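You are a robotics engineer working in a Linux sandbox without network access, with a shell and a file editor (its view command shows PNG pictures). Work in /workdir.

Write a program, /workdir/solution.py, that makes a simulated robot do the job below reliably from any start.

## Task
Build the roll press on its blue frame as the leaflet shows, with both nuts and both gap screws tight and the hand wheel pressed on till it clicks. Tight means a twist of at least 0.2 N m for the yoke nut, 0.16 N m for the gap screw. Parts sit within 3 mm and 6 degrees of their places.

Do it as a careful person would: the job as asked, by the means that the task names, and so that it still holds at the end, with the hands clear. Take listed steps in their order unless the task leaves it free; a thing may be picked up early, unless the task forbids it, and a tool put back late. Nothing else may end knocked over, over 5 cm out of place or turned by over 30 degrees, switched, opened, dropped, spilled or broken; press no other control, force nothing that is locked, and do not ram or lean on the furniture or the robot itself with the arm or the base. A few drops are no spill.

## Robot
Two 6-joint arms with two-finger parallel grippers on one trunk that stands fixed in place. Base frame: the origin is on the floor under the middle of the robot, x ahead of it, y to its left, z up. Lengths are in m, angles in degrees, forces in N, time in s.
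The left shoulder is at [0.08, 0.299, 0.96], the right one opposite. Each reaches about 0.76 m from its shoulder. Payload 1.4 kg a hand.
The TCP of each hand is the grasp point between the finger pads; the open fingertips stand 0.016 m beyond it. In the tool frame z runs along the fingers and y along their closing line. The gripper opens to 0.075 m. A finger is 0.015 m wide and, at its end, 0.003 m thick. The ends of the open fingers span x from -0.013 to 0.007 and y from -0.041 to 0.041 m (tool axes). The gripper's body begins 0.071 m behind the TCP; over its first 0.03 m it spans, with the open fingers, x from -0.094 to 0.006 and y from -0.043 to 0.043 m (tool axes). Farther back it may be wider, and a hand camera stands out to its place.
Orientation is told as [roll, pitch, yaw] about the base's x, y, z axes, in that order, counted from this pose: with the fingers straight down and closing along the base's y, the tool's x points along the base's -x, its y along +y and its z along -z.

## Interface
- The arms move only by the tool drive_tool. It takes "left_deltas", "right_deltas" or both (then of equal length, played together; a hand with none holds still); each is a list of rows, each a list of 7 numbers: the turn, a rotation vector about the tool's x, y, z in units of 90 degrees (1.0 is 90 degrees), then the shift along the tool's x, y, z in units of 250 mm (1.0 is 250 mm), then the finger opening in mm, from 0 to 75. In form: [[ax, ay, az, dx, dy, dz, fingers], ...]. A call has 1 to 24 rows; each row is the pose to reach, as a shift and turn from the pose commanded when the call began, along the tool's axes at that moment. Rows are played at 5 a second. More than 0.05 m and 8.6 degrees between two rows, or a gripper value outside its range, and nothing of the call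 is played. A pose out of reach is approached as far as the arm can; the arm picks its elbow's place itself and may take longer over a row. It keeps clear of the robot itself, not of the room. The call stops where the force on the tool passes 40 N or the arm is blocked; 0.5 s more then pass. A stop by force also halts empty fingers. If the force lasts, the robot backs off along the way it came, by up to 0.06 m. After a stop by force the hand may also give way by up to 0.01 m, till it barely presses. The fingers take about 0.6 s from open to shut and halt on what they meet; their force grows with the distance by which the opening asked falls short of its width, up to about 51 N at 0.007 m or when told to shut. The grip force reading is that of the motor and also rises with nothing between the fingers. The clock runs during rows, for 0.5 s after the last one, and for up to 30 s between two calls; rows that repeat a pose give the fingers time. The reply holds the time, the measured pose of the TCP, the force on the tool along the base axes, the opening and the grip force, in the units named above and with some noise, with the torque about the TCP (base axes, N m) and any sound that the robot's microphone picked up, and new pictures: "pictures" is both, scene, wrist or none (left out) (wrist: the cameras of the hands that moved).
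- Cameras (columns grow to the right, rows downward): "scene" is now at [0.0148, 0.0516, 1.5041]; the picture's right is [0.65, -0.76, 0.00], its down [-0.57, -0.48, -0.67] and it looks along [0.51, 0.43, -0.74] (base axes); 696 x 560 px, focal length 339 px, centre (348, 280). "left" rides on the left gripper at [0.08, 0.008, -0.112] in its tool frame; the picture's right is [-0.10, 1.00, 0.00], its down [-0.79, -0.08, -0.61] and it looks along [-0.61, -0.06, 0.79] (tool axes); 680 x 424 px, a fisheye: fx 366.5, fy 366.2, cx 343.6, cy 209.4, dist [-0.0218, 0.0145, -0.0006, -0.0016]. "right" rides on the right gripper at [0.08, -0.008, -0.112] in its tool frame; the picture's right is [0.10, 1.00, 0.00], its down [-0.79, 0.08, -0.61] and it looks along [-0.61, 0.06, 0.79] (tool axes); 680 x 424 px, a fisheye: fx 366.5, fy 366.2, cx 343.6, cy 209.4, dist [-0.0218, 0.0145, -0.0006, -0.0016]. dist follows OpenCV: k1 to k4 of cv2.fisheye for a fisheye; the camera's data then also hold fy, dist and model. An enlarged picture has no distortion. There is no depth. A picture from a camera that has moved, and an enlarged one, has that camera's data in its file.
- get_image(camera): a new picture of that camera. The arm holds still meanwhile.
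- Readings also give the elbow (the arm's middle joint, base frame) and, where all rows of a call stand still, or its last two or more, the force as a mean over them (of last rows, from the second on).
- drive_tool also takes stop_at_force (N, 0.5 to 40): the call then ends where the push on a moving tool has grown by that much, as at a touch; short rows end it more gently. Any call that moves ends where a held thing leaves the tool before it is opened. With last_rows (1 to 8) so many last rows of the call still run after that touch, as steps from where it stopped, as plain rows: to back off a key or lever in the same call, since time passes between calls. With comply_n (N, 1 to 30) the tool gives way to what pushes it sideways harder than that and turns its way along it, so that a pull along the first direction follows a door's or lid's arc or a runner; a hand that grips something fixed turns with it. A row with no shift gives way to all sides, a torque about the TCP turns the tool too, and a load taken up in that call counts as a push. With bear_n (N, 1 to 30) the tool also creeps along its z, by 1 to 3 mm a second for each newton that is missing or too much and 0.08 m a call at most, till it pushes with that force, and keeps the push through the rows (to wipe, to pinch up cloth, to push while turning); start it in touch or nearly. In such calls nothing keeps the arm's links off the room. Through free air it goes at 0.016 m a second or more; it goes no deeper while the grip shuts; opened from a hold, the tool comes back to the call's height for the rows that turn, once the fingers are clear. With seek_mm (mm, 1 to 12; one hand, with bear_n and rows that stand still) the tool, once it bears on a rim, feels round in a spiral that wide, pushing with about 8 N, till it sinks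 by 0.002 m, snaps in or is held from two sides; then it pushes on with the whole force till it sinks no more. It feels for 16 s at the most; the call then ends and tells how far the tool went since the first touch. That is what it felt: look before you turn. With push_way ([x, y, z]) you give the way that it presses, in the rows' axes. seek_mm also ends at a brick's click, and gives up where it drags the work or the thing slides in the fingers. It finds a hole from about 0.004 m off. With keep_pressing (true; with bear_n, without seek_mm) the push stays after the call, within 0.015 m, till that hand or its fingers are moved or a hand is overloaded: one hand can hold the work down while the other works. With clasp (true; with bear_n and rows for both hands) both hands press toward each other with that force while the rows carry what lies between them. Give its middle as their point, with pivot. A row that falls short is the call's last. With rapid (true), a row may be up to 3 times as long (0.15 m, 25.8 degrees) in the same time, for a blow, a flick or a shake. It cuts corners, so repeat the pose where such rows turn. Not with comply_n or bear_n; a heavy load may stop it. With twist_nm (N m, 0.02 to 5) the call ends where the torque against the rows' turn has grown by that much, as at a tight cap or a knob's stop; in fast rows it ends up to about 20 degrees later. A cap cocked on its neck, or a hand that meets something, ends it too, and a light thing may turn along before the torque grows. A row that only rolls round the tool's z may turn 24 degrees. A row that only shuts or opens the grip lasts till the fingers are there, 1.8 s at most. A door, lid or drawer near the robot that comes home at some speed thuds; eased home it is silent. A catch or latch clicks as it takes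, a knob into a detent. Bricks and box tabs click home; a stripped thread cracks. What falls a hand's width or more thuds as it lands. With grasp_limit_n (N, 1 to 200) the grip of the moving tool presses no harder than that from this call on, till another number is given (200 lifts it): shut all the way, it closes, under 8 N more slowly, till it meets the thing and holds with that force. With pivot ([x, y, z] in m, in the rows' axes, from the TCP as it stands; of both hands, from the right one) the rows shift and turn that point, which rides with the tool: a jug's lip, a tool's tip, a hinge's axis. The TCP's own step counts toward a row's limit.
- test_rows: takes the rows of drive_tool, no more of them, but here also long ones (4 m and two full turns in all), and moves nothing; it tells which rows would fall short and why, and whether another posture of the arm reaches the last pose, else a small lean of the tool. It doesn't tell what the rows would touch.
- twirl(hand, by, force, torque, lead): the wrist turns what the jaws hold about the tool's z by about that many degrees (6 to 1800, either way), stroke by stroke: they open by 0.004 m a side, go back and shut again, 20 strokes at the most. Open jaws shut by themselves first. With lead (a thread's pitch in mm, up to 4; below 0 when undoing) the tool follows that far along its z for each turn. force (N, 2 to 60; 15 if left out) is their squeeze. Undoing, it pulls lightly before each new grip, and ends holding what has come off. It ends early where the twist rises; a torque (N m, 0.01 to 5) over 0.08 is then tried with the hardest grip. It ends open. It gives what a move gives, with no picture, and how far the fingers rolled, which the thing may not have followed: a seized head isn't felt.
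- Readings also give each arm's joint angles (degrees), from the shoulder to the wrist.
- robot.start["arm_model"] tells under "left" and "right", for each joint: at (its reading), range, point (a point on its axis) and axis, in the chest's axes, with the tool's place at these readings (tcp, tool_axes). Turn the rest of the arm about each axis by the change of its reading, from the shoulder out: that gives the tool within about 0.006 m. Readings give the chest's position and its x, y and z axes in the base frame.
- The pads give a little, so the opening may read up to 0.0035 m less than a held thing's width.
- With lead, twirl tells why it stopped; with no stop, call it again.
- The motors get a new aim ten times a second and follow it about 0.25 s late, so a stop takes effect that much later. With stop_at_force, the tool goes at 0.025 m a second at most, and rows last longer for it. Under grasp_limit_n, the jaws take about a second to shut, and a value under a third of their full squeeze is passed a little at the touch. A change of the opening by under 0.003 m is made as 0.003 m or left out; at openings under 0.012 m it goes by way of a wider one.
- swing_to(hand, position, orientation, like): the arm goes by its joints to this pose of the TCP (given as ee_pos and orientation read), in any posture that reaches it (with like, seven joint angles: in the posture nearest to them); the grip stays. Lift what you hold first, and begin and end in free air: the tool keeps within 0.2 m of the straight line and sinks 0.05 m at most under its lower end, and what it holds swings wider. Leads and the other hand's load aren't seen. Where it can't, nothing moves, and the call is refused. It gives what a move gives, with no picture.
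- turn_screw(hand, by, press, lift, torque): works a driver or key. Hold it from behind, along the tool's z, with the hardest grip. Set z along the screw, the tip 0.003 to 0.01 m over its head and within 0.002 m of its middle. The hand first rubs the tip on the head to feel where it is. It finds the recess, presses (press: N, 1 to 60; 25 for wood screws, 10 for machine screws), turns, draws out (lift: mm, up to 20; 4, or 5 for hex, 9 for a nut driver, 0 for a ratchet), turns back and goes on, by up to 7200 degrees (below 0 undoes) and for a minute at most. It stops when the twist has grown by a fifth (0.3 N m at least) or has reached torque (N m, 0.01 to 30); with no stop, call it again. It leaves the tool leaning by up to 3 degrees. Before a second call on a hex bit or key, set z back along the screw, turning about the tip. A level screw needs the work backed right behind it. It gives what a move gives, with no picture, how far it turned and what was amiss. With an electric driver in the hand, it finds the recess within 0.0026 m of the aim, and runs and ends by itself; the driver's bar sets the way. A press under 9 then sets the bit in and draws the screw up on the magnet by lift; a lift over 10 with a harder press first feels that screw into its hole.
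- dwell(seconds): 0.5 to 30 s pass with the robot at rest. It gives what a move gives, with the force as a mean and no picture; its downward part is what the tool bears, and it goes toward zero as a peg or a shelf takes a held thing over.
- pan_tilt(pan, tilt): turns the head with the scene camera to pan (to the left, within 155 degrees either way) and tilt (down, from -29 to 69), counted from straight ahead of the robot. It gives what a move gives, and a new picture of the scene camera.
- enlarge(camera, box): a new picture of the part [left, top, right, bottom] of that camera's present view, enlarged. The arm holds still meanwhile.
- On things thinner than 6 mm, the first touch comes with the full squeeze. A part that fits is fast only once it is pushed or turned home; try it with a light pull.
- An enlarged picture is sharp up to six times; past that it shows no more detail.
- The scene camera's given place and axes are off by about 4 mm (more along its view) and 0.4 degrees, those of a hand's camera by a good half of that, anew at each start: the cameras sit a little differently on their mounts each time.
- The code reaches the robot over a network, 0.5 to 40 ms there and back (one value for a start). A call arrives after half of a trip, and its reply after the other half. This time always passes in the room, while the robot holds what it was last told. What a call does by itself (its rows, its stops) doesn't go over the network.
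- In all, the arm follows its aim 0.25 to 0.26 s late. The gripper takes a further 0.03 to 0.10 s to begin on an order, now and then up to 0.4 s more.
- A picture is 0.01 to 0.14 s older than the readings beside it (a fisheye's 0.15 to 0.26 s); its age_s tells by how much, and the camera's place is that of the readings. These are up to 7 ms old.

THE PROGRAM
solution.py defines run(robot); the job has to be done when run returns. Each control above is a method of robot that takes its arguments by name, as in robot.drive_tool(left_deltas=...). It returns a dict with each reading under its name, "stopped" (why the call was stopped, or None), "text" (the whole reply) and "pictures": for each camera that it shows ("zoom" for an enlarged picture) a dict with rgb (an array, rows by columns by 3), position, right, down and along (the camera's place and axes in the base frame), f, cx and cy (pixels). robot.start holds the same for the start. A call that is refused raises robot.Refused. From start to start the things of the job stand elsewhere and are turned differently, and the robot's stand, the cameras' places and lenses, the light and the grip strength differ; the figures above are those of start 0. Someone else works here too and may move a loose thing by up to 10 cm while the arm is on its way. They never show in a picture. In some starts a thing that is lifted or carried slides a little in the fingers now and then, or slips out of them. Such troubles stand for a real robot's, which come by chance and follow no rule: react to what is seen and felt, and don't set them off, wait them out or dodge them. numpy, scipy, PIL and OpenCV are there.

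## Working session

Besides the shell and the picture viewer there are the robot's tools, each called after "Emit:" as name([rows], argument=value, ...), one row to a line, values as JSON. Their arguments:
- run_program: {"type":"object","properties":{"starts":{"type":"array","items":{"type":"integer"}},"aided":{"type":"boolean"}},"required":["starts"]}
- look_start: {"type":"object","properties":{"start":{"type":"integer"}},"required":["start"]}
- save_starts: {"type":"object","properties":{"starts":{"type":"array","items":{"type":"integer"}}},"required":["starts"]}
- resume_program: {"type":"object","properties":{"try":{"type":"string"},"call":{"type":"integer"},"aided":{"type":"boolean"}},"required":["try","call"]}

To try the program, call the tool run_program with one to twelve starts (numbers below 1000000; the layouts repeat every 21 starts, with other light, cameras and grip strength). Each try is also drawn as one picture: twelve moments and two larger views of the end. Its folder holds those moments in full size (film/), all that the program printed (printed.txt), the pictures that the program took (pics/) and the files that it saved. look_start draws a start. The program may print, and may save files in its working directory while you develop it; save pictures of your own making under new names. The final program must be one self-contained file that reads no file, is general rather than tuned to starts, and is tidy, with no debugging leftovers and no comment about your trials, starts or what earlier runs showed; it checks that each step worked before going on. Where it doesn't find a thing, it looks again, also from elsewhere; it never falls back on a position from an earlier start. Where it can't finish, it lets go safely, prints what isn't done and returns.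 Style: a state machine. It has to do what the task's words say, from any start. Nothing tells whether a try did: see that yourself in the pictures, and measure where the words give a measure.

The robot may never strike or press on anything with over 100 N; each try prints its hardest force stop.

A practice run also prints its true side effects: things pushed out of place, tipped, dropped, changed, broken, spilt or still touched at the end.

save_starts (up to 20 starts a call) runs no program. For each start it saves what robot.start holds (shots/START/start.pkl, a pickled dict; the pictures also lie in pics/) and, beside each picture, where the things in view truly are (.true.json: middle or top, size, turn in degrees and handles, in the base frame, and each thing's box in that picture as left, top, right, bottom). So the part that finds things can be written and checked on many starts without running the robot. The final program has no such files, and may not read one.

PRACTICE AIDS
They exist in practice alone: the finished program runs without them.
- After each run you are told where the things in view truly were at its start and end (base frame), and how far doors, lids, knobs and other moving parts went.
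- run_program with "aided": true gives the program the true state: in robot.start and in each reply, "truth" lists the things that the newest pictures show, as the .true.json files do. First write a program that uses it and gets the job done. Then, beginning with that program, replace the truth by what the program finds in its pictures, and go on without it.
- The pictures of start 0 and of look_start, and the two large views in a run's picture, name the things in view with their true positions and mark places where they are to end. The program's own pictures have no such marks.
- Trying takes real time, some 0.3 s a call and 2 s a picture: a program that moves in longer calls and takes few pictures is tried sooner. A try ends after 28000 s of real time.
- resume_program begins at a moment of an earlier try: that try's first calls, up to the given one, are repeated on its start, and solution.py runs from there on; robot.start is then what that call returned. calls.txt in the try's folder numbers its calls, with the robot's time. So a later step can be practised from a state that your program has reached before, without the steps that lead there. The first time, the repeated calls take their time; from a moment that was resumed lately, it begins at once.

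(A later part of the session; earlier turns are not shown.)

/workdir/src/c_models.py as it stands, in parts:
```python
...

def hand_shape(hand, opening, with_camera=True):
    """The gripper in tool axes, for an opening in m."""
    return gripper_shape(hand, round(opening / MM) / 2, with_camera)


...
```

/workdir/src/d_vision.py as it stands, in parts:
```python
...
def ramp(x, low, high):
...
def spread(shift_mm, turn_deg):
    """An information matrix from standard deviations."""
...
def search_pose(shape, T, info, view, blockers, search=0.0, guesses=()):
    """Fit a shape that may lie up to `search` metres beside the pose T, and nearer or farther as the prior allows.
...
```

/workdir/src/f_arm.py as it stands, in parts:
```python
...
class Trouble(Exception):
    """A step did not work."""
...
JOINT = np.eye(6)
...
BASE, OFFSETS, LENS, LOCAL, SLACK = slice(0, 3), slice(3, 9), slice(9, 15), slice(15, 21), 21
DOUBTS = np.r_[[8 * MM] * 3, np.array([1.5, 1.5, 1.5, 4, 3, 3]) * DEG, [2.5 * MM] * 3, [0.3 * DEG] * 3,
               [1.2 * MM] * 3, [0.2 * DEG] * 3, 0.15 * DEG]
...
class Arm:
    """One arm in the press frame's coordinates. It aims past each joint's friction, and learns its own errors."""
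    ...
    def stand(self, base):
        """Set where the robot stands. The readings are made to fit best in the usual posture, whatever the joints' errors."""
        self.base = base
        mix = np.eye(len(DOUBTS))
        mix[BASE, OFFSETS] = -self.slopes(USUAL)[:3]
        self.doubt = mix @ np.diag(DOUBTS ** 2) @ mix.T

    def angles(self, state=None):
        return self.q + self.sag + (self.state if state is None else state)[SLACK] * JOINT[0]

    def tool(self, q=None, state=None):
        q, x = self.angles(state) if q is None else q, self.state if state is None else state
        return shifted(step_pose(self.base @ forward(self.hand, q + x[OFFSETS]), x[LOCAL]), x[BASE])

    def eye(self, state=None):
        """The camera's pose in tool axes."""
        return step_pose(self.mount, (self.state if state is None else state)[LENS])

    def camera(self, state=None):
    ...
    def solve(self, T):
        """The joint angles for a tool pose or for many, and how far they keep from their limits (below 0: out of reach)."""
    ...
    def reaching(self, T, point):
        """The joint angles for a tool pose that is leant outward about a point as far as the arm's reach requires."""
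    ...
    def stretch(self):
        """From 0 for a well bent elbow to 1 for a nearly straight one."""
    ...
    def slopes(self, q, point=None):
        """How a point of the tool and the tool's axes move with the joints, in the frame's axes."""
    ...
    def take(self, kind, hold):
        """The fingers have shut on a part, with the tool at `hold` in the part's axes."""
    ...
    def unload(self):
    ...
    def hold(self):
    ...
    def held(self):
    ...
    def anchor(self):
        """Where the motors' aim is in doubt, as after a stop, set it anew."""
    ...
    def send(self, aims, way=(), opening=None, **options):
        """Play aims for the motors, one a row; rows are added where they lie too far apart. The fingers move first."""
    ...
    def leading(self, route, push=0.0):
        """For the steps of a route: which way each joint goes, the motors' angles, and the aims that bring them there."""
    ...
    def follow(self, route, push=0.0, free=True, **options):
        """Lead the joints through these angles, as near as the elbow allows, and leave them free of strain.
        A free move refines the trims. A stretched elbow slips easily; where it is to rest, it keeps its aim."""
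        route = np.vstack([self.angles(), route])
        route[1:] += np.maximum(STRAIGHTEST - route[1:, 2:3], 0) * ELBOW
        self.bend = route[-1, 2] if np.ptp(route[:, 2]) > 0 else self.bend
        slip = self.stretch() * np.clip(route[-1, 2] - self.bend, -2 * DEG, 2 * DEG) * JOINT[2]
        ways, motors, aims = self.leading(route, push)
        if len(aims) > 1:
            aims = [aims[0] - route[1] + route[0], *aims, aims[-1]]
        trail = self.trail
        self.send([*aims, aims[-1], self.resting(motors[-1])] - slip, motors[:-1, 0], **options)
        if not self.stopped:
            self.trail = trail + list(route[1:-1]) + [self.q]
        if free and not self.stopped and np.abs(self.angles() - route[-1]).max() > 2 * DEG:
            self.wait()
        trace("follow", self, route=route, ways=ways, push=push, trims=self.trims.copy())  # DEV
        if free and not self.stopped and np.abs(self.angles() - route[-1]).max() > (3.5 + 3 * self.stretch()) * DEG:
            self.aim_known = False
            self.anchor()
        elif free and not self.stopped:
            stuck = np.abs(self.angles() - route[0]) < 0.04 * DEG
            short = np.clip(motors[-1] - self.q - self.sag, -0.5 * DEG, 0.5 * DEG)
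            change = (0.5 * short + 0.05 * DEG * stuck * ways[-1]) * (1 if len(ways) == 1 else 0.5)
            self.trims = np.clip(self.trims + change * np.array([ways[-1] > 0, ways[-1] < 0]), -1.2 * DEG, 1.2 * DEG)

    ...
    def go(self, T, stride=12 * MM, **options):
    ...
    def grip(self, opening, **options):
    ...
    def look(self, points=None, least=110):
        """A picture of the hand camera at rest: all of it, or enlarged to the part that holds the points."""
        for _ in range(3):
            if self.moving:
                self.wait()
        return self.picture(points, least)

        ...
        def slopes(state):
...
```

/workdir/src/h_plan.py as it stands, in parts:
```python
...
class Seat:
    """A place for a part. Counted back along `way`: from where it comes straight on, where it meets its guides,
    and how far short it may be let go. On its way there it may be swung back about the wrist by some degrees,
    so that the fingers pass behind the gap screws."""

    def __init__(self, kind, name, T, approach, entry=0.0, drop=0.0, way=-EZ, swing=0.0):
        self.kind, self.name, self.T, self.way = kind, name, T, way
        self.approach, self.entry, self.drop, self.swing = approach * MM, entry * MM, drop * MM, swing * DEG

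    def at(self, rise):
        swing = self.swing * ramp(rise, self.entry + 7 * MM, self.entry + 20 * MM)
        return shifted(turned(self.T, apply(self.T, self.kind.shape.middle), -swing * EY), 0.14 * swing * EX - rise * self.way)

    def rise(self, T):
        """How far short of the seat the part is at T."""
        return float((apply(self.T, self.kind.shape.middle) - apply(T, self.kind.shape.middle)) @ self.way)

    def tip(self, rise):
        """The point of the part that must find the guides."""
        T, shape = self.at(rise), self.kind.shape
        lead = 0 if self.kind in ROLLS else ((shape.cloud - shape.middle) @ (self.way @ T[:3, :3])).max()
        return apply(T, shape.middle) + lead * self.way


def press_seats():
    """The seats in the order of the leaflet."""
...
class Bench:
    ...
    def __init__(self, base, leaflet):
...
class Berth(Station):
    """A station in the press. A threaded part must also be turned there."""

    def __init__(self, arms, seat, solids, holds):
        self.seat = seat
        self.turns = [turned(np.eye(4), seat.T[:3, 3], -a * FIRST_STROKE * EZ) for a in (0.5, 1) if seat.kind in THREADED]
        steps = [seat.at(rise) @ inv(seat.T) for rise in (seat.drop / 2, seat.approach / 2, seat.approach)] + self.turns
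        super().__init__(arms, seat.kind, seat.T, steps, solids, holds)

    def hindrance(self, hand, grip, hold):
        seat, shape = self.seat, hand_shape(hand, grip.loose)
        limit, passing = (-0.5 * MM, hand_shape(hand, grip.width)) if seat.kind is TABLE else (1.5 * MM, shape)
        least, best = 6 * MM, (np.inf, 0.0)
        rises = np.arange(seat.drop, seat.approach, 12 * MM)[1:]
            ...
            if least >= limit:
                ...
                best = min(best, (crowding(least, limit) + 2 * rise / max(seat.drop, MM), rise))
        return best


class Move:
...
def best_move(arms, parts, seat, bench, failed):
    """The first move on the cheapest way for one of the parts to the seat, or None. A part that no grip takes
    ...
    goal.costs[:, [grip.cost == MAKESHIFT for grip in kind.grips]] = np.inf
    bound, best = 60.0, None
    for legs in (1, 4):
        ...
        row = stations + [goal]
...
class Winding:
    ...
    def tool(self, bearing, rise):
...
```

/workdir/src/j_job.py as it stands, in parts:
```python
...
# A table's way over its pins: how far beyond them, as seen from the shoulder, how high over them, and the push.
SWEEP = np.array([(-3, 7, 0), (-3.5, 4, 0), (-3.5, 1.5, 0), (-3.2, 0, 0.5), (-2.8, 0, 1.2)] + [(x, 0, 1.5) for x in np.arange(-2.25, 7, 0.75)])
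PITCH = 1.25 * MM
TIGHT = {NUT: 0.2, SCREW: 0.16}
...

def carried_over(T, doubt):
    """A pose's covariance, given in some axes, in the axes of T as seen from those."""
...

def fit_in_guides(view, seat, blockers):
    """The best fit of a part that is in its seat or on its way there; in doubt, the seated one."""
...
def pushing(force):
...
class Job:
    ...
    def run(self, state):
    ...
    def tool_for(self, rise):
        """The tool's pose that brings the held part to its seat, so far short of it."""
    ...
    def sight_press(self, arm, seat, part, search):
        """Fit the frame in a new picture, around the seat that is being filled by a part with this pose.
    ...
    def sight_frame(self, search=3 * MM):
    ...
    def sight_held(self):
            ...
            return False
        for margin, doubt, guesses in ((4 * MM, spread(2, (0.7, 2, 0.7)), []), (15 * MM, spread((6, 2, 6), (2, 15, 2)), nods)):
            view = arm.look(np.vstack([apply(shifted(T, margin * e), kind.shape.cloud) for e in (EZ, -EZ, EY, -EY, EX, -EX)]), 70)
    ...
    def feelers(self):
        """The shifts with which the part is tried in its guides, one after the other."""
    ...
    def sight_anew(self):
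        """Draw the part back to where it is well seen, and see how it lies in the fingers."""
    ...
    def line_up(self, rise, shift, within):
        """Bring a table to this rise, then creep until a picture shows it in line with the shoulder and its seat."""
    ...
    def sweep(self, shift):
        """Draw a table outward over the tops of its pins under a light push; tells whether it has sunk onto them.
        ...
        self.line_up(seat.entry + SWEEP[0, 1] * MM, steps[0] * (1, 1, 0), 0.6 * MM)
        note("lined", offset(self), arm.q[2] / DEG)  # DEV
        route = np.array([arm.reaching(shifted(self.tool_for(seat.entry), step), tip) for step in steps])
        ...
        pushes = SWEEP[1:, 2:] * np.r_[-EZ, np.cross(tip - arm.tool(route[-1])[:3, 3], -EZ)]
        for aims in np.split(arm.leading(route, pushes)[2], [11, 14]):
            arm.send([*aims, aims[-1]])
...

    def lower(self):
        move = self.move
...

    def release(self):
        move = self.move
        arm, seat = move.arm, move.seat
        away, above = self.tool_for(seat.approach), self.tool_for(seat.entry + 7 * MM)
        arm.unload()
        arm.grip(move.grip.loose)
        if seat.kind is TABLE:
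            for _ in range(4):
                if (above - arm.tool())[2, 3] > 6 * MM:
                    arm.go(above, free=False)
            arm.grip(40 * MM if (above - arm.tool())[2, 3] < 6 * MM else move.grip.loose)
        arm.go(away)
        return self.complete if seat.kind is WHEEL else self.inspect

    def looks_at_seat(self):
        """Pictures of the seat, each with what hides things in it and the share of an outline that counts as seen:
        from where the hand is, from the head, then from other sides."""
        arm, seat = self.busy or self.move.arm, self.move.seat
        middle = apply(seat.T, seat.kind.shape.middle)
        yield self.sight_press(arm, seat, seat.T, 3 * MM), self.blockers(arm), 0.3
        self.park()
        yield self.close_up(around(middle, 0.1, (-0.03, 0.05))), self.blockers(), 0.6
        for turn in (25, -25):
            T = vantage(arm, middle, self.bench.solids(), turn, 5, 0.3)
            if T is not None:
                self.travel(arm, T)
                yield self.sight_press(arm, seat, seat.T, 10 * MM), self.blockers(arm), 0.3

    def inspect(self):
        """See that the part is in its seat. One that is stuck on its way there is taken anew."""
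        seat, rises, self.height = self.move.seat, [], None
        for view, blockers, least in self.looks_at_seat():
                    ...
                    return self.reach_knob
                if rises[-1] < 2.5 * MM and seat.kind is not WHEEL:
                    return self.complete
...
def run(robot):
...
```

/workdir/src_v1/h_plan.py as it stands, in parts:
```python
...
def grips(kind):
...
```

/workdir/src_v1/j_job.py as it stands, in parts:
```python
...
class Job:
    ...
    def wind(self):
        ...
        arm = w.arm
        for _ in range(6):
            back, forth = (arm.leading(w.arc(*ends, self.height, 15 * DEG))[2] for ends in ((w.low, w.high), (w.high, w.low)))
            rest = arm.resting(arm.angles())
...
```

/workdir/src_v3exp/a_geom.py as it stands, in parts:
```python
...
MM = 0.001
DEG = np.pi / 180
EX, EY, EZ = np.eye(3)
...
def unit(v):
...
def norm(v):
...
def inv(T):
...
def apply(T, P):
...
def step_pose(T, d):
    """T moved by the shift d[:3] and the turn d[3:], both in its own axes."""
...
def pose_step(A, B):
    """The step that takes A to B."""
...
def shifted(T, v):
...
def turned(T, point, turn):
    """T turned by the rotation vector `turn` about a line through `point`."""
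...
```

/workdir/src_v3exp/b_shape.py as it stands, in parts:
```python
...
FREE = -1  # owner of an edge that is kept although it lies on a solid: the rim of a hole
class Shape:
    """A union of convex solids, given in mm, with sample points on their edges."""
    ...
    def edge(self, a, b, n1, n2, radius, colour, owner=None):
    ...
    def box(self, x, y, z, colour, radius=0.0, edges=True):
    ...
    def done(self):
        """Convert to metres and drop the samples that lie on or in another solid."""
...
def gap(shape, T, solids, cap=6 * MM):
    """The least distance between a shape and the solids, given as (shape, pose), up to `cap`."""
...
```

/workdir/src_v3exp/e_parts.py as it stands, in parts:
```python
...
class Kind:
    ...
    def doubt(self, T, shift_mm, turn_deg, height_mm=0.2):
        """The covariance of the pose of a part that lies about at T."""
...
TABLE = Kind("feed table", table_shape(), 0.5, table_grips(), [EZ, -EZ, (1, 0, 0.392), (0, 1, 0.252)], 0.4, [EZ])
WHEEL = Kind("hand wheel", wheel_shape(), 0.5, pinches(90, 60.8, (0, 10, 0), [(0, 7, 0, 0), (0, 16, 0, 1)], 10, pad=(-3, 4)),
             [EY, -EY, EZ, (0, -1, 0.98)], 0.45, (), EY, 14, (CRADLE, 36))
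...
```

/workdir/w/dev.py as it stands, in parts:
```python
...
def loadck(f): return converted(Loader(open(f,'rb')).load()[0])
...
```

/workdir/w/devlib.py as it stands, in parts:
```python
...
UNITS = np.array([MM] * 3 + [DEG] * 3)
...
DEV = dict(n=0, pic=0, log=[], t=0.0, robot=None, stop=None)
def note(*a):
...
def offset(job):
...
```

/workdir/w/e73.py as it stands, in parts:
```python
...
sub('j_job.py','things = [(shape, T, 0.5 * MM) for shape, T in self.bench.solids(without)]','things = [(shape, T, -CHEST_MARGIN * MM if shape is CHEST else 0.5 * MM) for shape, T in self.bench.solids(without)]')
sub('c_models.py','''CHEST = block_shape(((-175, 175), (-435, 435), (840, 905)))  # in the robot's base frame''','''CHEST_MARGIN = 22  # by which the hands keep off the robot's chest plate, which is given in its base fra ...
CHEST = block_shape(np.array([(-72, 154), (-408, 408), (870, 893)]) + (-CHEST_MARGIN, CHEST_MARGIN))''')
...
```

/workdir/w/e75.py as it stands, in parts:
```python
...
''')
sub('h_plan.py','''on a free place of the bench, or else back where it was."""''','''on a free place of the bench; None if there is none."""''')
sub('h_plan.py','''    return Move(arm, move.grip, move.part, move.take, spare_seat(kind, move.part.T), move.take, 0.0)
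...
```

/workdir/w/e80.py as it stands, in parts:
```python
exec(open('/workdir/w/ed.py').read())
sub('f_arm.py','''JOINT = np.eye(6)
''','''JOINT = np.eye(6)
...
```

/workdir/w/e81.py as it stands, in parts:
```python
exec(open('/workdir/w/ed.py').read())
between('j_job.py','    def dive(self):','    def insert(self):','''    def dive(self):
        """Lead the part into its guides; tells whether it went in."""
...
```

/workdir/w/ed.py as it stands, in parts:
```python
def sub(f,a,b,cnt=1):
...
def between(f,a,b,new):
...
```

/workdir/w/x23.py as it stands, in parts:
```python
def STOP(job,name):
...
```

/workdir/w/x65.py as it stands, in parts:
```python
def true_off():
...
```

```bash
cd /workdir; cp -r src src_v4pre; cat > w/e1.py <<'E'
exec(open('/workdir/w/ed.py').read())
# fingers
sub('c_models.py','''def hand_shape(hand, opening, with_camera=True):''','''def finger_outlines(opening):
    """The inner and outer edges of both fingers that their hand's camera sees, in tool axes."""
    inner = [(5.7, 0.34, 15.75), (-6.1, 0.44, 15.75), (-13.1, 0.44, 7.75), (-21.1, 0.75, -0.25), (-33.1, 1.77, -12.25), (-43.1, 2.58, -22.25)]
    outer = [(5.7, y, z - 0.25) for y, z in ((2.69, 16), (4.11, 8), (5.59, 0), (6.83, -8), (9.5, -16), (13.85, -26), (18.82, -38))]
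    s = Shape(1.5)
    for i in (-1, 1):
        for line, outward in ((inner, -i), (outer, i)):
            points = np.array([(x, i * (opening / MM / 2 + y), z) for x, y, z in line])
            for a, b in zip(points, points[1:]):
                view = unit((80, 0, -112) - a)
                side = unit(np.cross(b - a, view))
                side *= np.sign(side[1] * outward if abs(side[1]) > 0.3 else side[2])
                s.edge(a, b, unit(side + view), unit(side - view), 0, "steel", FREE)
    s.box((-95, 6.8), (-44, 44), (-88, -62), "black", edges=False)
    return s.done()


def hand_shape(hand, opening, with_camera=True):''')
s=open('/workdir/src/j_job.py').read()
i=s.index('def carried_over'); j=s.index('def fit_in_guides'); fn=s[i:j]
sub('j_job.py',fn,'')
open('/workdir/src/a_geom.py','a').write('\n\n'+fn.rstrip()+'\n')
sub('f_arm.py','''        self.doubt = mix @ np.diag(DOUBTS ** 2) @ mix.T
''','''        self.doubt = mix @ np.diag(DOUBTS ** 2) @ mix.T
        self.sight_fingers()

    def sight_fingers(self):
        """Learn the error of the camera's mount from where the first picture shows the fingers."""
        fingers = finger_outlines(self.robot.start[self.hand + "_grip_width"])
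        prior = np.linalg.inv(carried_over(inv(self.mount), self.doubt[LENS, LENS]))
        fit = search_pose(fingers, np.eye(4), prior, self.lens.at(self.mount), [], 7 * MM)
        note("fingers", self.hand, round(fit.share, 2), pose_step(np.eye(4), fit.T) / UNITS)  # DEV
        if fit.share > 0.65:
            self.state[LENS] = pose_step(self.mount, inv(fit.T) @ self.mount)
            self.doubt[LENS, LENS] = carried_over(self.mount, np.linalg.inv(fit.info) + np.linalg.inv(spread(0.3, 0.02)))
''')
sub('f_arm.py','(1 if len(ways) == 1 else 0.5)','(1 if len(ways) == 1 else 0.5) * (1 - 0.7 * self.stretch())')
sub('f_arm.py','''        for _ in range(3):
            if self.moving:''','''        for _ in range(6):
            if self.moving:''')
sub('j_job.py','((4 * MM, spread(2, (0.7, 2, 0.7)), []), (15 * MM, spread((6, 2, 6), (2, 15, 2)), nods))','((4 * MM, spread((2, 1, 2), (0.7, 2, 0.7)), []), (15 * MM, spread((6, 1.5, 6), (2, 15, 2)), nods))')
# swing
sub('h_plan.py','''    so that the fingers pass behind the gap screws."""''','''    so that the fingers pass behind the gap screws, and above these as much again, which eases the reach."""''')
sub('h_plan.py','''        return shifted(turned(self.T, apply(self.T, self.kind.shape.middle), -swing * EY), 0.14 * swing * EX - rise * self.way)''','''        lean = swing + self.swing * ramp(rise, 40 * MM, 72 * MM)
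        return shifted(turned(self.T, apply(self.T, self.kind.shape.middle), -lean * EY), 0.14 * swing * EX - rise * self.way)''')
sub('h_plan.py','''    """A station in the press. A threaded part must also be turned there."""''','''    """A station in the press. A threaded part must also be turned there. A seat that is hard to get at is worth
    a change of hands, so its costs weigh more."""''')
sub('h_plan.py','''        self.seat = seat
        self.turns''','''        self.seat, self.weight = seat, 5 if seat.swing else 1
        self.turns''')
sub('h_plan.py','''        super().__init__(arms, seat.kind, seat.T, steps, solids, holds)
''','''        super().__init__(arms, seat.kind, seat.T, steps, solids, holds)
        self.costs *= self.weight
''')
sub('h_plan.py','''rise))
        return best
''','''rise))
        return self.weight * best[0], best[1]
''')
sub('h_plan.py','''    bound, best = 60.0, None''','''    goal.costs += np.float32([2 * sum(arm is other for other, _ in failed) for arm in arms])[:, None, None]
    bound, best = 50.0 + 15 * goal.weight, None''')
# sweep
sub('j_job.py','''SWEEP = np.array([(-3, 7, 0), (-3.5, 4, 0), (-3.5, 1.5, 0), (-3.2, 0, 0.5), (-2.8, 0, 1.2)] + [(x, 0, 1.5) for x in np.arange(-2.25, 7, 0.75)])''',
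'''SWEEP = np.array([(-2, 7, 0), (-2.5, 4, 0), (-2.5, 1.5, 0), (-2.2, 0, 0.5), (-1.8, 0, 1.2)] + [(x, 0, 1.5) for x in np.arange(-1.25, 5, 0.75)])
SEATED = 3 * MM  # how far short of its seat a part may be''')
between('j_job.py','''        for aims in np.split(arm.leading(route, pushes)[2], [11, 14]):''','''    def lower(self):''','''        for aims in np.split(arm.leading(route, pushes)[2], [7, 9, 11]):
            arm.send([*aims, aims[-1]])
            note("  swept", offset(self), arm.q[2] / DEG, arm.force, true_off(arm))  # DEV
            depth, beyond = seat.entry - self.rise(), (arm.held() - seat.T)[:3, 3] @ out - shift @ out
            if arm.stopped or depth > 3 * MM or beyond > 3 * MM or arm.force @ out < -9:
                break
        seen = self.sight_press(arm, seat, arm.held(), 3 * MM)
        note("dive", offset(self), (seat.entry - self.rise()) / MM, self.move.arm.force, true_off(arm))  # DEV
        return seen and seat.entry - self.rise() > 2.3 * MM and norm((arm.held() - seat.T)[:2, 3]) < 5 * MM

    def slide_on(self):
        """Put a table on its pins."""
        arm, seat = self.move.arm, self.move.seat
        self.line_up(seat.approach, np.zeros(3), 1.5 * MM)
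        for tries, shift in enumerate(self.feelers(), 1):
            if self.sweep(shift):
                return self.release
            if tries % 5 in (0, 2):
                self.line_up(seat.entry + 7 * MM, np.zeros(3), 1.5 * MM)
                self.sight_anew()
                self.line_up(seat.approach, np.zeros(3), 1.5 * MM)
        raise Trouble(f"the {seat.name} does not go on its pins")

''')
sub('j_job.py','''        note("lined", offset(self), arm.q[2] / DEG)  # DEV''','''        note("lined", offset(self), arm.q[2] / DEG, true_off(arm))  # DEV''')
between('j_job.py','''    def release(self):''','''    def looks_at_seat''','''    def release(self):
        move = self.move
        arm, seat = move.arm, move.seat
        move.give = inv(seat.T) @ self.tool_for(0)
        arm.unload()
        arm.grip(move.grip.loose)
        if seat.kind is TABLE:
            return self.pat
        arm.go(seat.at(seat.approach) @ move.give)
        return self.complete if seat.kind is WHEEL else self.inspect

    def pat(self):
        """Press a table home by its rails, and leave with the fingers drawn together."""
        arm, seat, give = self.move.arm, self.move.seat, self.move.give
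        hand, table = hand_shape(arm.hand, RAILS), [(TABLE.shape, seat.T)]
        touch = next(rise for rise in np.arange(0, 60) * MM if gap(hand, shifted(seat.T, rise * EZ) @ give, table) > 0)
        above = shifted(seat.T, (touch + 11 * MM) * EZ) @ give
        for _ in range(5):
            if (above - arm.tool())[2, 3] < 4 * MM:
                arm.grip(RAILS)
                drop = (arm.tool() - above)[2, 3] + 12 * MM
                arm.follow([arm.angles() - drop * JOINT[1] / arm.slopes(arm.angles())[2, 1]], pushing(-1.5 * EZ), False)
                note("patted", touch / MM, (arm.tool() - seat.T @ give)[:3, 3] / MM, arm.force, true_off(arm))  # DEV
                break
            arm.anchor()
            arm.follow([arm.reaching(above, above[:3, 3])], free=False)
        arm.anchor()
        arm.follow([arm.reaching(seat.at(rise) @ give, seat.tip(rise)) for rise in np.linspace(touch + 7 * MM, max(seat.approach, touch + 20 * MM), 8)])
        return self.inspect

''')
sub('j_job.py','if rises[-1] < 2.5 * MM and seat.kind is not WHEEL:','if rises[-1] < SEATED and seat.kind is not WHEEL:')
sub('j_job.py','''PITCH = 1.25''','''RAILS = 47 * MM  # the opening at which the fingertips meet a table's rails
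PITCH = 1.25''')
E
python3 w/e1.py; sed -n 60,130p w/devlib.py; cat w/build.py; tail -30 src/a_geom.py; grep -n "def gap" -A22 src/b_shape.py
```

```text
    s = _gripper_shape(*k); s.key = k; return s
class Counting:
    def __init__(s, robot): s.r = robot; s.start = robot.start; s.Refused = robot.Refused
    def __getattr__(s, name):
        def call(**k):
            r = getattr(s.r, name)(**k); DEV["n"] += 1; DEV["t"] = r.get("t", DEV["t"])
            for cam, p in r.get("pictures", {}).items():
                if name in ("enlarge", "get_image"): DEV["last"] = (DEV["n"], cam)
            if r.get("stopped"): note("STOPPED", name, r["stopped"])
            if r.get("truth"): DEV["truth"] = r["truth"]
            if r.get("heard"): note("HEARD", r["heard"])
            for line in r["text"].splitlines():
                if "short" in line.lower(): note("SHORT", line[:160])
            return r
        return call
def checkpoint(job, state):
    name = state.__name__
    note("==", name, job.seats[0].name if job.seats else "")
    if job.wide is not None: job.wide.cache = {}
    wide = job.wide.rgb if job.wide is not None else None
    if job.wide is not None: job.wide.rgb = None
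    for a in job.arms + job.hands: a.lens.rgb = None
    with open(f"c{DEV['n']:04d}_{name}.ck", "wb") as f: Saver(f).dump((job, name, DEV["n"]))
    if job.wide is not None: job.wide.rgb = wide
    pickle.dump(DEV["log"], open("log.pkl", "wb"))
    if STOP and STOP(job, name): raise SystemExit
def develop(robot):
    DEV["robot"] = Counting(robot)
    try:
        if RESUME and robot.start["t"] > 0:
            job, name, DEV["n"] = Loader(open(RESUME, "rb")).load()
            job = converted(job)
            fresh = Job(type("R", (), dict(start=pickle.load(open("/workdir/shots/1/start.pkl", "rb")))))
            for k, v in fresh.__dict__.items(): job.__dict__.setdefault(k, v)
            for a in job.arms:
                for k, v in fresh.hands[0].__dict__.items(): a.__dict__.setdefault(k, np.copy(v) if isinstance(v, np.ndarray) else v)
            if EXPERIMENT: EXPERIMENT(job)
            else: job.run(getattr(job, RESUME_STATE or name))
        else:
            job = Job(DEV["robot"]); job.run(job.begin)
    except SystemExit: pass
    except Exception:
        note(traceback.format_exc()); print(traceback.format_exc()[-600:])
    pickle.dump(DEV["log"], open("log.pkl", "wb"))
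    return True
RESUME = RESUME_STATE = STOP = EXPERIMENT = None
def snap(job, arm=None, at=None, r=0.05, tag=""):
    """Save close pictures of a spot from the scene camera and the hand camera."""
    at = job.move.seat.at(job.move.seat.entry)[:3, 3] if at is None else np.asarray(at, float)
    job.wide.rgb = np.zeros((560, 696, 3), np.uint8) if job.wide.rgb is None else job.wide.rgb
    v = enlarged(job.robot, job.wide, around(at, r, (-r, r)))
    if v is not None: cv2.imwrite(f"s{DEV['n']:04d}_scene{tag}.jpg", v.rgb[:, :, ::-1])
    if arm is not None:
        v = arm.look(around(at, 0.6 * r, (-0.6 * r, 0.6 * r)), 70); cv2.imwrite(f"s{DEV['n']:04d}_hand{tag}.jpg", v.rgb[::-1, ::-1, ::-1])
def brief(r):
    return " | ".join(l for l in r["text"].splitlines() if not l.startswith(("left_", "right_", "t:", "chest", "head ")))[:500]

def offset(job):
    T, seat = job.move.arm.held(), job.move.seat
    return pose_step(seat.T, T @ inv(seat.kind.own_turn(seat.T[:3, :3].T @ T[:3, :3]))) / UNITS
def keep_views(views):
    out = []
    for view in views:
        if view is not None:
            v = view.at(view.T); v.rgb = cv2.imencode(".jpg", view.rgb, [cv2.IMWRITE_JPEG_QUALITY, 96, cv2.IMWRITE_JPEG_SAMPLING_FACTOR, cv2.IMWRITE_JPEG_SAMPLING_FACTOR_444])[1]; v.cache = {}; out.append(v)
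    with open(f"v{DEV['n']:04d}.pkl", "wb") as f: Saver(f).dump(out)
"""build.py [final] | [key=value ...] [x=file]"""
import glob,sys,re
src='\n\n'.join(open(f).read().rstrip('\n')+'\n' for f in sorted(glob.glob('/workdir/src/*.py')))
if sys.argv[1:2]==['final']:
    src=''.join(l for l in src.splitlines(True) if not l.rstrip().endswith('# DEV'))
else:
    src+='\n\n'+open('/workdir/w/devlib.py').read()
    for a in sys.argv[1:]:
        k,v=a.split('=',1)
        if k=='x': src+='\n'+open(v).read()
        elif k=='resume':
            run,n=v.split(':'); f=sorted(glob.glob(f'/workdir/runs/{run}*/c{int(n):04d}_*.ck'),key=__import__('os').path.getmtime)[-1]; src+=f'\nRESUME={f!r}\n'; print(f)
        elif k=='state': src+=f'\nRESUME_STATE={v!r}\n'
        elif k=='stop': src+=f'\nSTOP=lambda job,name: name=="choose" and job.seats and job.seats[0].name=={v!r}\n'
open('/workdir/solution.py','w').write(src)
compile(src,'solution.py','exec')
def blend(A, B, s):
    return step_pose(A, s * pose_step(A, B))


def shifted(T, v):
    return pose(v) @ T


def turned(T, point, turn):
    """T turned by the rotation vector `turn` about a line through `point`."""
    return pose(point, rot(turn)) @ pose(-np.asarray(point)) @ T


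def heading(T):
    return float(np.arctan2(T[1, 0] - T[0, 1], T[0, 0] + T[1, 1]))


def wrap(a, period=2 * np.pi):
    return (a + period / 2) % period - period / 2


def skew(v):
    return np.array([[0, -v[2], v[1]], [v[2], 0, -v[0]], [-v[1], v[0], 0.0]])


def carried_over(T, doubt):
    """A pose's covariance, given in some axes, in the axes of T as seen from those."""
    R = T[:3, :3].T
    A = np.block([[R, -R @ skew(T[:3, 3])], [np.zeros((3, 3)), R]])
    return A @ doubt @ A.T
181:def gap(shape, T, solids, cap=6 * MM):
182-    """The least distance between a shape and the solids, given as (shape, pose), up to `cap`."""
183-    least = cap
184-    for other, place in solids:
185-        D = inv(place) @ T
186-        if norm(apply(D, shape.middle) - other.middle) < shape.size + other.size + cap:
187-            least = min(least, other.distance(apply(D, shape.skin), cap), shape.distance(apply(inv(D), other.cloud), cap))
188-    return least
189-
190-
191-def lowest(shape, T):
192-    """The height of a shape's lowest point, for one pose or for many."""
193-    return (T[..., 2, :3] @ shape.cloud.T).min(-1) + T[..., 2, 3]
```

Emit:
save_starts(starts=[223,234])

```text
shots/223: start.pkl, pics/000_scene.true.json, pics/000_right.true.json, pics/000_left.true.json
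shots/234: start.pkl, pics/000_scene.true.json, pics/000_right.true.json, pics/000_left.true.json
```

```bash
cd /workdir; cat >> w/devlib.py <<'E'
def true_off(arm):
    if not DEV.get("aided"): return ""
    DEV["truth"] = []; arm.robot.get_image(camera="scene")
    things = DEV["truth"].get("things", []) if isinstance(DEV["truth"], dict) else DEV["truth"]
    return [(np.round((np.array(x["centre"]) - (0.636 if x["centre"][0] > 0.59 else 0.544, 0.0097, 0.7937)) / MM, 1).tolist(), x["yaw"], x["tilt"]) for x in things if x["name"] == "feed table" and abs(x["centre"][1]) < 0.05 and x["centre"][2] > 0.785]
E
cat > w/x66.py <<'E'
import sys as _s
def refinger(job, start):
    st = pickle.load(open(f"/workdir/shots/{start}/start.pkl", "rb"))
    for a in job.arms:
        b = Arm(type("R", (), dict(start=st)), a.hand); b.stand(a.base)
        H = np.eye(len(DOUBTS))[LENS]; K = a.doubt @ H.T @ np.linalg.inv(H @ a.doubt @ H.T + b.doubt[LENS, LENS])
        note("lens", a.hand, a.state[LENS] / UNITS, b.state[LENS] / UNITS)
        a.state = a.state + K @ (b.state[LENS] - a.state[LENS]); a.doubt = a.doubt - K @ H @ a.doubt
        a.bend = a.q[2]
    arm, move = job.move.arm, job.move
    d = pose_step(move.take, arm.hold()); note("hold", d / UNITS)
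    arm.take(TABLE, step_pose(move.take, d * (1, 0, 1, 0, 1, 0)))
def EXPERIMENT(job):
    DEV["aided"] = True
    start = 223 if DEV["n"] < 1000 else 234
    refinger(job, start)
    arm, seat = job.move.arm, job.move.seat
    job.sight_frame(); job.sight_anew(); job.line_up(seat.approach, np.zeros(3), 1.5 * MM)
    note("TOP", offset(job), arm.q[2] / DEG, true_off(arm))
    for i in range(4):
        n = DEV["n"]; ok = job.sweep(np.zeros(3)); note("RESULT", bool(ok), DEV["n"] - n)
    job.line_up(seat.entry + 7 * MM, np.zeros(3), 1.5 * MM); job.sight_anew()
    note("TOP", offset(job), arm.q[2] / DEG, true_off(arm))
    global STOP
    if start == 234: STOP = lambda job, name: name == "choose" and job.seats[0].name.startswith("front")
    job.run(job.slide_on)
E
python3 w/build.py resume=045_start234:1236 x=w/x66.py; export OMP_NUM_THREADS=1; cat > w/t98.py <<'E'
exec(open('/workdir/w/dev.py').read())
import time
for r in sorted(glob.glob('runs/045_*')+glob.glob('runs/043_*')):
    txt=open(r+'/notes.txt').read().splitlines()
    l=[x for x in txt if x.endswith('== choose rear feed table')]
    if not l: continue
    job=loadck(f"{r}/c{int(l[0][1:].split()[0]):04d}_choose.ck"); seat=[s for s in press_seats() if s.name=='rear feed table'][0]; t0=time.time()
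    m=best_move(job.arms,[p for p in job.bench.parts if p.kind is seat.kind],seat,job.bench,[])
    if m is None: print(r[-3:],'NONE'); continue
    arm=[a for a in job.arms if a.hand[0]==m.note[1][-1][0]][0]; g=seat.kind.grips[m.note[1][-1][1]]
    print(r[-3:],m.note[:2],'tilt',round(np.degrees(np.arccos(-g.T[2,2])),1),'J3',[round(arm.solve(seat.at(x*MM)@g.T)[0][2]/DEG) for x in (7,17,30,40,55,72)],round(time.time()-t0,1),flush=True)
E
(timeout 500 python3 w/t98.py > w/t98.out 2>&1 &)
```

```text
/workdir/runs/045_start234/c1236_insert.ck
```

```bash
sleep 100; cd /workdir; cat w/t98.out
```

```text
212 (27.0, [('r', 27), ('l', 212)]) tilt 47.0 J3 [39, 38, 42, 41, 44, 48] 1.7
214 (34.6, [('r', 216)]) tilt 51.0 J3 [32, 30, 36, 34, 39, 43] 1.2
215 (35.0, [('r', 30), ('l', 214)]) tilt 49.0 J3 [34, 32, 38, 36, 40, 44] 1.4
216 (24.7, [('r', 28), ('l', 209)]) tilt 44.0 J3 [41, 40, 45, 43, 46, 49] 1.5
217 (29.7, [('r', 214)]) tilt 49.0 J3 [31, 29, 36, 34, 39, 43] 1.4
219 (24.8, [('r', 212)]) tilt 47.0 J3 [32, 30, 36, 34, 39, 43] 1.6
220 (28.6, [('r', 29), ('l', 212)]) tilt 47.0 J3 [37, 35, 40, 38, 42, 46] 1.6
221 (29.1, [('r', 214)]) tilt 49.0 J3 [32, 30, 36, 34, 39, 43] 1.4
227 (31.9, [('r', 215)]) tilt 50.0 J3 [33, 31, 37, 35, 39, 43] 1.4
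231 (5.2, [('l', 24), ('l', 110)]) tilt 5.0 J3 [76, 75, 77, 76, 77, 78] 2.5
222 (33.0, [('r', 28), ('l', 214)]) tilt 49.0 J3 [36, 34, 39, 38, 42, 46] 1.3
223 (31.9, [('r', 215)]) tilt 50.0 J3 [33, 31, 37, 35, 39, 43] 1.5
224 (31.7, [('r', 27), ('l', 213)]) tilt 48.0 J3 [35, 33, 38, 36, 41, 45] 1.4
225 (32.4, [('r', 25), ('l', 214)]) tilt 49.0 J3 [34, 33, 38, 36, 41, 45] 1.5
226 (25.7, [('r', 23), ('l', 211)]) tilt 46.0 J3 [37, 35, 41, 39, 43, 46] 1.6
228 (29.4, [('r', 62), ('l', 212)]) tilt 47.0 J3 [34, 33, 38, 36, 41, 45] 1.6
229 (28.1, [('r', 27), ('l', 212)]) tilt 47.0 J3 [35, 34, 39, 37, 41, 45] 1.6
234 (23.5, [('r', 212)]) tilt 47.0 J3 [34, 33, 38, 37, 41, 45] 1.7
235 (34.2, [('r', 216)]) tilt 51.0 J3 [33, 31, 37, 35, 40, 44] 1.2
237 (24.7, [('r', 28), ('l', 209)]) tilt 44.0 J3 [42, 40, 45, 43, 46, 50] 1.5
260 (7.2, [('l', 276), ('l', 110)]) tilt 5.0 J3 [77, 76, 78, 76, 78, 78] 0.8
```

Emit:
resume_program(try="045_start234", call=1236, aided=true)

```text
start 234: the program ran to its end; ended at 2779 s after 176 calls; force stops 0; side effects: none; picture: runs/059_start234/film.png
truly, at the start (base frame, m): lower roll middle [0.436, 0.344, 0.771], turned -9.0 degrees; long-ended upper roll middle [0.505, 0.322, 0.771], turned -9.0 degrees; press yoke middle [0.701, 0.244, 0.746], turned -97.0 degrees; half bearing middle [0.445, 0.138, 0.749], turned -90.0 degrees; double bearing middle [0.4, -0.058, 0.757], turned -110.0 degrees; half bearing middle [0.454, -0.197, 0.749], turned -65.0 degrees; feed table middle [0.653, -0.219, 0.758], turned -114.0 degrees; half bearing middle [0.43, 0.073, 0.749], turned -85.0 degrees; double bearing middle [0.407, -0.14, 0.757], turned -99.0 degrees; half bearing middle [0.449, -0.259, 0.749], turned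 -113.0 degrees; feed table middle [0.736, -0.34, 0.758], turned -52.0 degrees; yoke nut middle [0.56, -0.281, 0.749], turned -52.0 degrees; gap screw middle [0.568, -0.349, 0.77], turned -86.0 degrees; yoke nut middle [0.509, -0.273, 0.749], turned -79.0 degrees; gap screw middle [0.572, -0.408, 0.77], turned -86.0 degrees; hand wheel middle [0.564, -0.193, 0.776], turned 20.0 degrees
truly, at the end (base frame, m): lower roll middle [0.59, 0.015, 0.789], turned 180.0 degrees; long-ended upper roll middle [0.59, 0.003, 0.824], turned 0.0 degrees; press yoke middle [0.59, 0.009, 0.852], turned -90.0 degrees; half bearing middle [0.59, 0.076, 0.781], turned -90.0 degrees; double bearing middle [0.59, -0.057, 0.807], turned -90.0 degrees; half bearing middle [0.59, 0.076, 0.833], turned -90.0 degrees; feed table middle [0.636, 0.01, 0.794], turned -90.0 degrees; half bearing middle [0.59, -0.056, 0.781], turned -90.0 degrees; double bearing middle [0.59, 0.076, 0.807], turned -90.0 degrees; half bearing middle [0.59, -0.056, 0.833], turned -90.0 degrees; feed table middle [0.736, -0.34, 0.758], turned -52.0 degrees; yoke nut middle [0.616, -0.056, 0.867], turned -27.0 degrees; gap screw middle [0.59, 0.075, 0.87], turned -31.0 degrees; yoke nut middle [0.564, 0.076, 0.867], turned -37.0 degrees; gap screw middle [0.59, -0.057, 0.87], turned -49.0 degrees; hand wheel middle [0.564, -0.193, 0.776], turned 20.0 degrees
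```

```bash
cd /workdir; grep -v "settled\|locate" runs/059_start234/notes.txt | cut -c1-190; ls runs | tail -3
```

```text
[1236 0s] fingers left 0.91 [-0.51 -1.43  1.85  0.12 -0.03 -0.01]
[1236 0s] lens left [ 0.83  1.04 -2.72  0.13  0.02  0.  ] [ 1.16  0.72 -1.86  0.04  0.09  0.08]
[1236 0s] fingers right 0.95 [ 0.73 -1.06 -0.02  0.05  0.   -0.02]
[1236 0s] lens right [ 0.76 -0.48  0.91 -0.08  0.1  -0.01] [ 0.92  0.63  0.52 -0.01  0.02  0.04]
[1236 0s] hold [ 0.56 -2.37  1.74 -0.17 -0.42  0.02]
[1241 2502s] held 0.7 130 [-3.06 -0.08 -0.41  0.09 -0.91  0.16]
[1245 2505s] TOP [14.44  1.   70.69 -0.58 -6.57  0.07] 41.49 [([12.0, 1.3, 71.3], -90.0, 6)]
[1261 2525s] lined [-2.39  2.2  13.28  1.17 -0.39  0.62] 45.448 [([-4.0, 1.3, 14.3], -90.0, 1)]
[1263 2529s]   swept [-3.4   2.83  6.9   0.72  0.8   0.75] 41.818 [-3.49 -3.91  1.3 ] [([-4.0, 1.3, 11.3], -90.0, 1)]
[1265 2530s]   swept [-2.71  3.27  7.04  0.58  1.02  0.73] 39.898 [-3.19 -2.31  1.8 ] [([-4.0, 1.3, 11.3], -90.0, 2)]
[1267 2531s]   swept [-1.94  3.39  7.44  0.41  1.15  0.65] 38.074 [-5.1  -2.11  1.3 ] [([-4.0, 1.3, 11.3], -90.0, 2)]
[1269 2532s]   swept [-0.72  4.13  7.21  0.35  1.22  0.63] 36.076 [-4.5  -1.51  2.1 ] [([-4.0, 1.3, 11.3], -90.0, 2)]
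[1272 2533s] dive [-3.04  2.59  9.93  0.38  1.22  0.63] -0.321 [-4.14 -2.33  1.53] [([-4.0, 1.3, 11.3], -90.0, 2)]
[1272 2533s] RESULT False 27
[1287 2551s] lined [-5.41  1.19 15.6  -0.11  0.1   0.08] 42.931 [([-6.0, 0.3, 16.3], -90.0, 1)]
[1289 2555s]   swept [-4.15  2.18  6.94 -0.3   0.52  0.03] 40.614 [-3.89 -2.41  0.7 ] [([-5.0, 1.3, 11.3], -90.0, 1)]
[1291 2556s]   swept [-3.44  2.55  7.2  -0.39  0.67  0.02] 39.011 [-3.39 -3.01  1.3 ] [([-5.0, 1.3, 11.3], -90.0, 2)]
[1293 2557s]   swept [-2.39  3.01  7.28 -0.5   0.79 -0.  ] 37.0 [-4.19 -2.81  2.7 ] [([-5.0, 1.3, 11.3], -90.0, 2)]
[1295 2558s]   swept [-2.06  3.29  7.21 -0.51  0.81  0.04] 36.494 [-4.69 -2.61  1.2 ] [([-4.0, 1.3, 11.3], -90.0, 2)]
[1298 2559s] dive [-3.8   2.1   9.91 -0.52  0.81  0.05] -0.309 [-4.19 -2.87  1.9 ] [([-4.0, 1.3, 11.3], -90.0, 2)]
[1298 2559s] RESULT False 26
[1305 2568s] lined [-1.75 -1.23 10.47  0.07 -0.16 -0.23] 44.107 [([-3.0, -1.7, 11.3], -91.0, 1)]
[1307 2571s]   swept [-0.27  0.04  6.59  0.02  0.11 -0.24] 41.772 [-3.89 -2.71  0.2 ] [([-2.0, -0.7, 10.3], -91.0, 1)]
[1310 2572s] dive [-0.68 -0.07  9.36  0.05  0.14 -0.22] 0.243 [-2.94 -2.3   0.75] [([-2.0, -0.7, 10.3], -91.0, 1)]
[1310 2572s] RESULT False 12
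[1326 2591s] lined [-2.34  0.44 11.63  0.35 -0.25  0.4 ] 45.326 [([-4.0, -0.7, 12.3], -90.0, 1)]
[1328 2594s]   swept [-0.55  1.15  5.94  0.09  0.06  0.31] 42.668 [-2.89 -2.71  0.8 ] [([-2.0, 0.3, 10.3], -90.0, 1)]
[1331 2595s] dive [-0.78  0.95  9.11  0.12  0.09  0.28] 0.493 [-3.16 -2.13  0.48] [([-2.0, 0.3, 10.3], -90.0, 1)]
[1331 2595s] RESULT False 21
[1337 2606s] held 0.34 11 [ 0.38  0.05  3.02  0.05 -1.35  0.02]
[1338 2606s] held 0.0 0 [ 0.04 -0.    0.03 -0.   -0.06 -0.  ]
[1339 2606s] TOP [ 5.07 -2.28 32.95 -0.99 -5.01  0.25] 50.317 [([3.0, -0.7, 31.3], -90.0, 4)]
[1339 2606s] == slide_on rear feed table
[1364 2644s] lined [ 2.04  0.56 15.9   0.66 -0.61  0.18] 42.203 [([1.0, -0.7, 17.3], -90.0, 1)]
[1366 2648s]   swept [0.75 0.08 2.47 0.31 0.22 0.11] 41.303 [-2.6  -1.11 -0.6 ] [([0.0, -0.7, 7.3], -90.0, 1)]
[1368 2649s]   poor frame 0.375
[1370 2649s] dive [0.7  0.55 5.6  0.48 0.25 0.09] 4.003 [-2.74 -1.37  0.3 ] [([0.0, -0.7, 7.3], -90.0, 1)]
[1370 2649s] == release rear feed table
[1371 2653s] == pat rear feed table
[1378 2663s] == inspect rear feed table
[1379 2663s] check rear feed table 0.0 0 [0. 0. 0. 0. 0. 0.] 0.0 0.0
[1381 2668s] STOPPED drive_tool stopped in row 11 (right hand): the arm was blocked (hand on something outside); the commanded pose is now the measured one
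[1383 2672s] STOPPED drive_tool stopped in row 12 (right hand): the arm was blocked (hand on something outside); the commanded pose is now the measured one
[1388 2691s] STOPPED drive_tool stopped in row 9 (right hand): the arm was blocked (hand on something outside); the commanded pose is now the measured one
[1394 2718s] TROUBLE the arm is held up on its way
[1394 2718s] == recover rear feed table
[1394 2718s] == inspect rear feed table
[1396 2719s] check rear feed table 0.0 0 [0. 0. 0. 0. 0. 0.] 0.0 0.0
[1398 2724s] STOPPED drive_tool stopped in row 11 (right hand): the arm was blocked (hand on something outside); the commanded pose is now the measured one
[1400 2728s] STOPPED drive_tool stopped in row 11 (right hand): the arm was blocked (hand on something outside); the commanded pose is now the measured one
[1412 2779s] check rear feed table 0.92 59 [ 0.02  0.02  0.32  0.01  0.01 -0.06] 0.86 0.23
[1412 2779s] == complete rear feed table
[1412 2779s] == choose front feed table
056_start234
057_start234
059_start234
```

```bash
cd /workdir; export OMP_NUM_THREADS=1; cat > w/t99.py <<'E'
exec(open('/workdir/w/dev.py').read())
r=sys.argv[1]; job=loadck(f'/workdir/runs/{r}/{sys.argv[2]}'); arm,seat,give=job.move.arm,job.move.seat,job.move.give
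hand,table=hand_shape(arm.hand,RAILS),[(TABLE.shape,seat.T)]
print([round(gap(hand,shifted(seat.T,x*MM*EZ)@give,table)/MM,1) for x in range(0,20,2)], pose_step(job.move.grip.T,give)/UNITS)
L=pickle.load(open(f'/workdir/runs/{r}/log.pkl','rb'))
for e in L:
    if int(sys.argv[3])<=e['n']<=int(sys.argv[4]) and e['tag'] in('follow','grip','wait'):
        T=arm.tool(e['angles'],e['state']); o=lambda T:(pose_step(seat.T,T@inv(give))/UNITS).round(1)
        print(e['n'],e['tag'],o(T),'want',o(arm.tool(e['route'][-1],e['state']))[:3] if 'route' in e else '','J3 %.0f'%(e['q'][2]/DEG),e['wrench'][:3].round(),round(e['width']/MM,1),'gap %.1f'%(gap(hand_shape(arm.hand,e['width']),T,job.bench.press)/MM))
E
python3 w/t99.py 059_start234 c1371_pat.ck 1371 1404; sed -n 1,3p /dev/null; grep -n "pat\b" -B1 -A12 runs/059_start234/notes.txt | head -30 | cut -c1-150
```

```text
[np.float64(-1.5), np.float64(-0.6), np.float64(-0.7), np.float64(-0.7), np.float64(0.4), np.float64(2.4), np.float64(4.4), np.float64(5.7), 6.0, 6.0] [ 2.7  -0.19 -1.43  0.06 -1.34  0.18]
1371 grip [0.6 1.  6.1 0.5 0.4 0.3] want  J3 41 [-1. -0.  1.] 57.0 gap 0.5
1372 follow [-1.  -0.8 12.4 -0.3  0.5  0.3] want [ 0.1 -0.1 18.9] J3 40 [ 4.  3. -0.] 57.2 gap 1.0
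1373 follow [-1.4 -0.6 12.1  0.1  0.2  0.1] want [ 0.1 -0.1 18.9] J3 42 [ 4.  3. -1.] 57.0 gap 0.7
1374 follow [-2.7 -1.  11.2 -0.1  0.4  0.1] want [ 0. -0. 19.] J3 42 [-1. -0. -4.] 57.0 gap 0.7
1375 follow [-3.2 -0.7 11.3 -0.1  0.5  0.2] want [ 0. -0. 19.] J3 42 [-0. -2. -5.] 57.0 gap 0.9
1376 follow [-1.6 -0.1 11.5 -0.   0.4  0.1] want [ 0.  -0.  18.9] J3 41 [ 4.  3. -0.] 57.2 gap 1.2
1378 wait [ 3.1  1.8 23.7 -0.1 -4.2  1.1] want  J3 51 [  9.   5. -11.] 56.2 gap -0.9
1378 follow [ 3.1  1.8 23.7 -0.1 -4.2  1.1] want [12.9 -0.6 71.5] J3 51 [  9.   5. -11.] 56.2 gap -0.9
1381 follow [-18.   18.6  27.7  12.2   5.8  10.1] want [-530.8 -587.9  162.5] J3 50 [-7. -4. -4.] 54.7 gap -1.0
1383 follow [-32.2  25.9  40.2  17.8  12.3  15.7] want [-531.1 -588.6  163. ] J3 42 [-7. -2. -3.] 53.4 gap -1.0
1387 follow [ 2.7 -1.7 20.1 -0.4 -1.8  0.8] want [19.4  3.1 72.7] J3 45 [  1.   0. -13.] 56.4 gap 1.6
1388 follow [-0.6  2.6 17.9  1.3  1.5  1.6] want [-531.6 -589.9  164.2] J3 38 [ 4.  4. -2.] 55.3 gap 2.3
1394 follow [ 2.7 -2.4 21.4 -1.1 -1.4  0.8] want [19.4  2.8 73.3] J3 43 [  0.   2. -13.] 56.2 gap 1.4
1395 wait [ 2.7 -2.4 21.6 -1.1 -1.4  0.8] want  J3 43 [  1.   1. -12.] 56.0 gap 1.4
1398 follow [-12.9  12.   30.9   8.4   5.2   5.3] want [-530.7 -587.8  162.7] J3 43 [-8. -4. -4.] 50.9 gap -0.4
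1400 follow [-34.6  22.9  30.2  15.8  13.3  11. ] want [-530.9 -588.5  163.2] J3 39 [-5. -0. -4.] 53.2 gap -1.2
77-[1370 2649s] == release rear feed table
78:[1371 2653s] == pat rear feed table
79-[1378 2663s] == inspect rear feed table
80-[1379 2663s]   locate 0.45 [-1.28 -0.91  5.68 -0.07 -0.01 -0.08] chi 3.8
81-[1379 2663s] check rear feed table 0.0 0 [0. 0. 0. 0. 0. 0.] 0.0 0.0
82-[1381 2668s] STOPPED drive_tool stopped in row 11 (right hand): the arm was blocked (hand on something outside); the commanded pose is now the meas
83-[1383 2672s] STOPPED drive_tool stopped in row 12 (right hand): the arm was blocked (hand on something outside); the commanded pose is now the meas
84-[1388 2691s] STOPPED drive_tool stopped in row 9 (right hand): the arm was blocked (hand on something outside); the commanded pose is now the measu
85-[1394 2718s] TROUBLE the arm is held up on its way
86-[1394 2718s] == recover rear feed table
87-[1394 2718s] == inspect rear feed table
88-[1396 2719s]   locate 0.5 [ 2.13 -3.92  3.94 -0.11 -0.06 -0.23] chi 4.9
89-[1396 2719s] check rear feed table 0.0 0 [0. 0. 0. 0. 0. 0.] 0.0 0.0
90-[1398 2724s] STOPPED drive_tool stopped in row 11 (right hand): the arm was blocked (hand on something outside); the commanded pose is now the meas
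```

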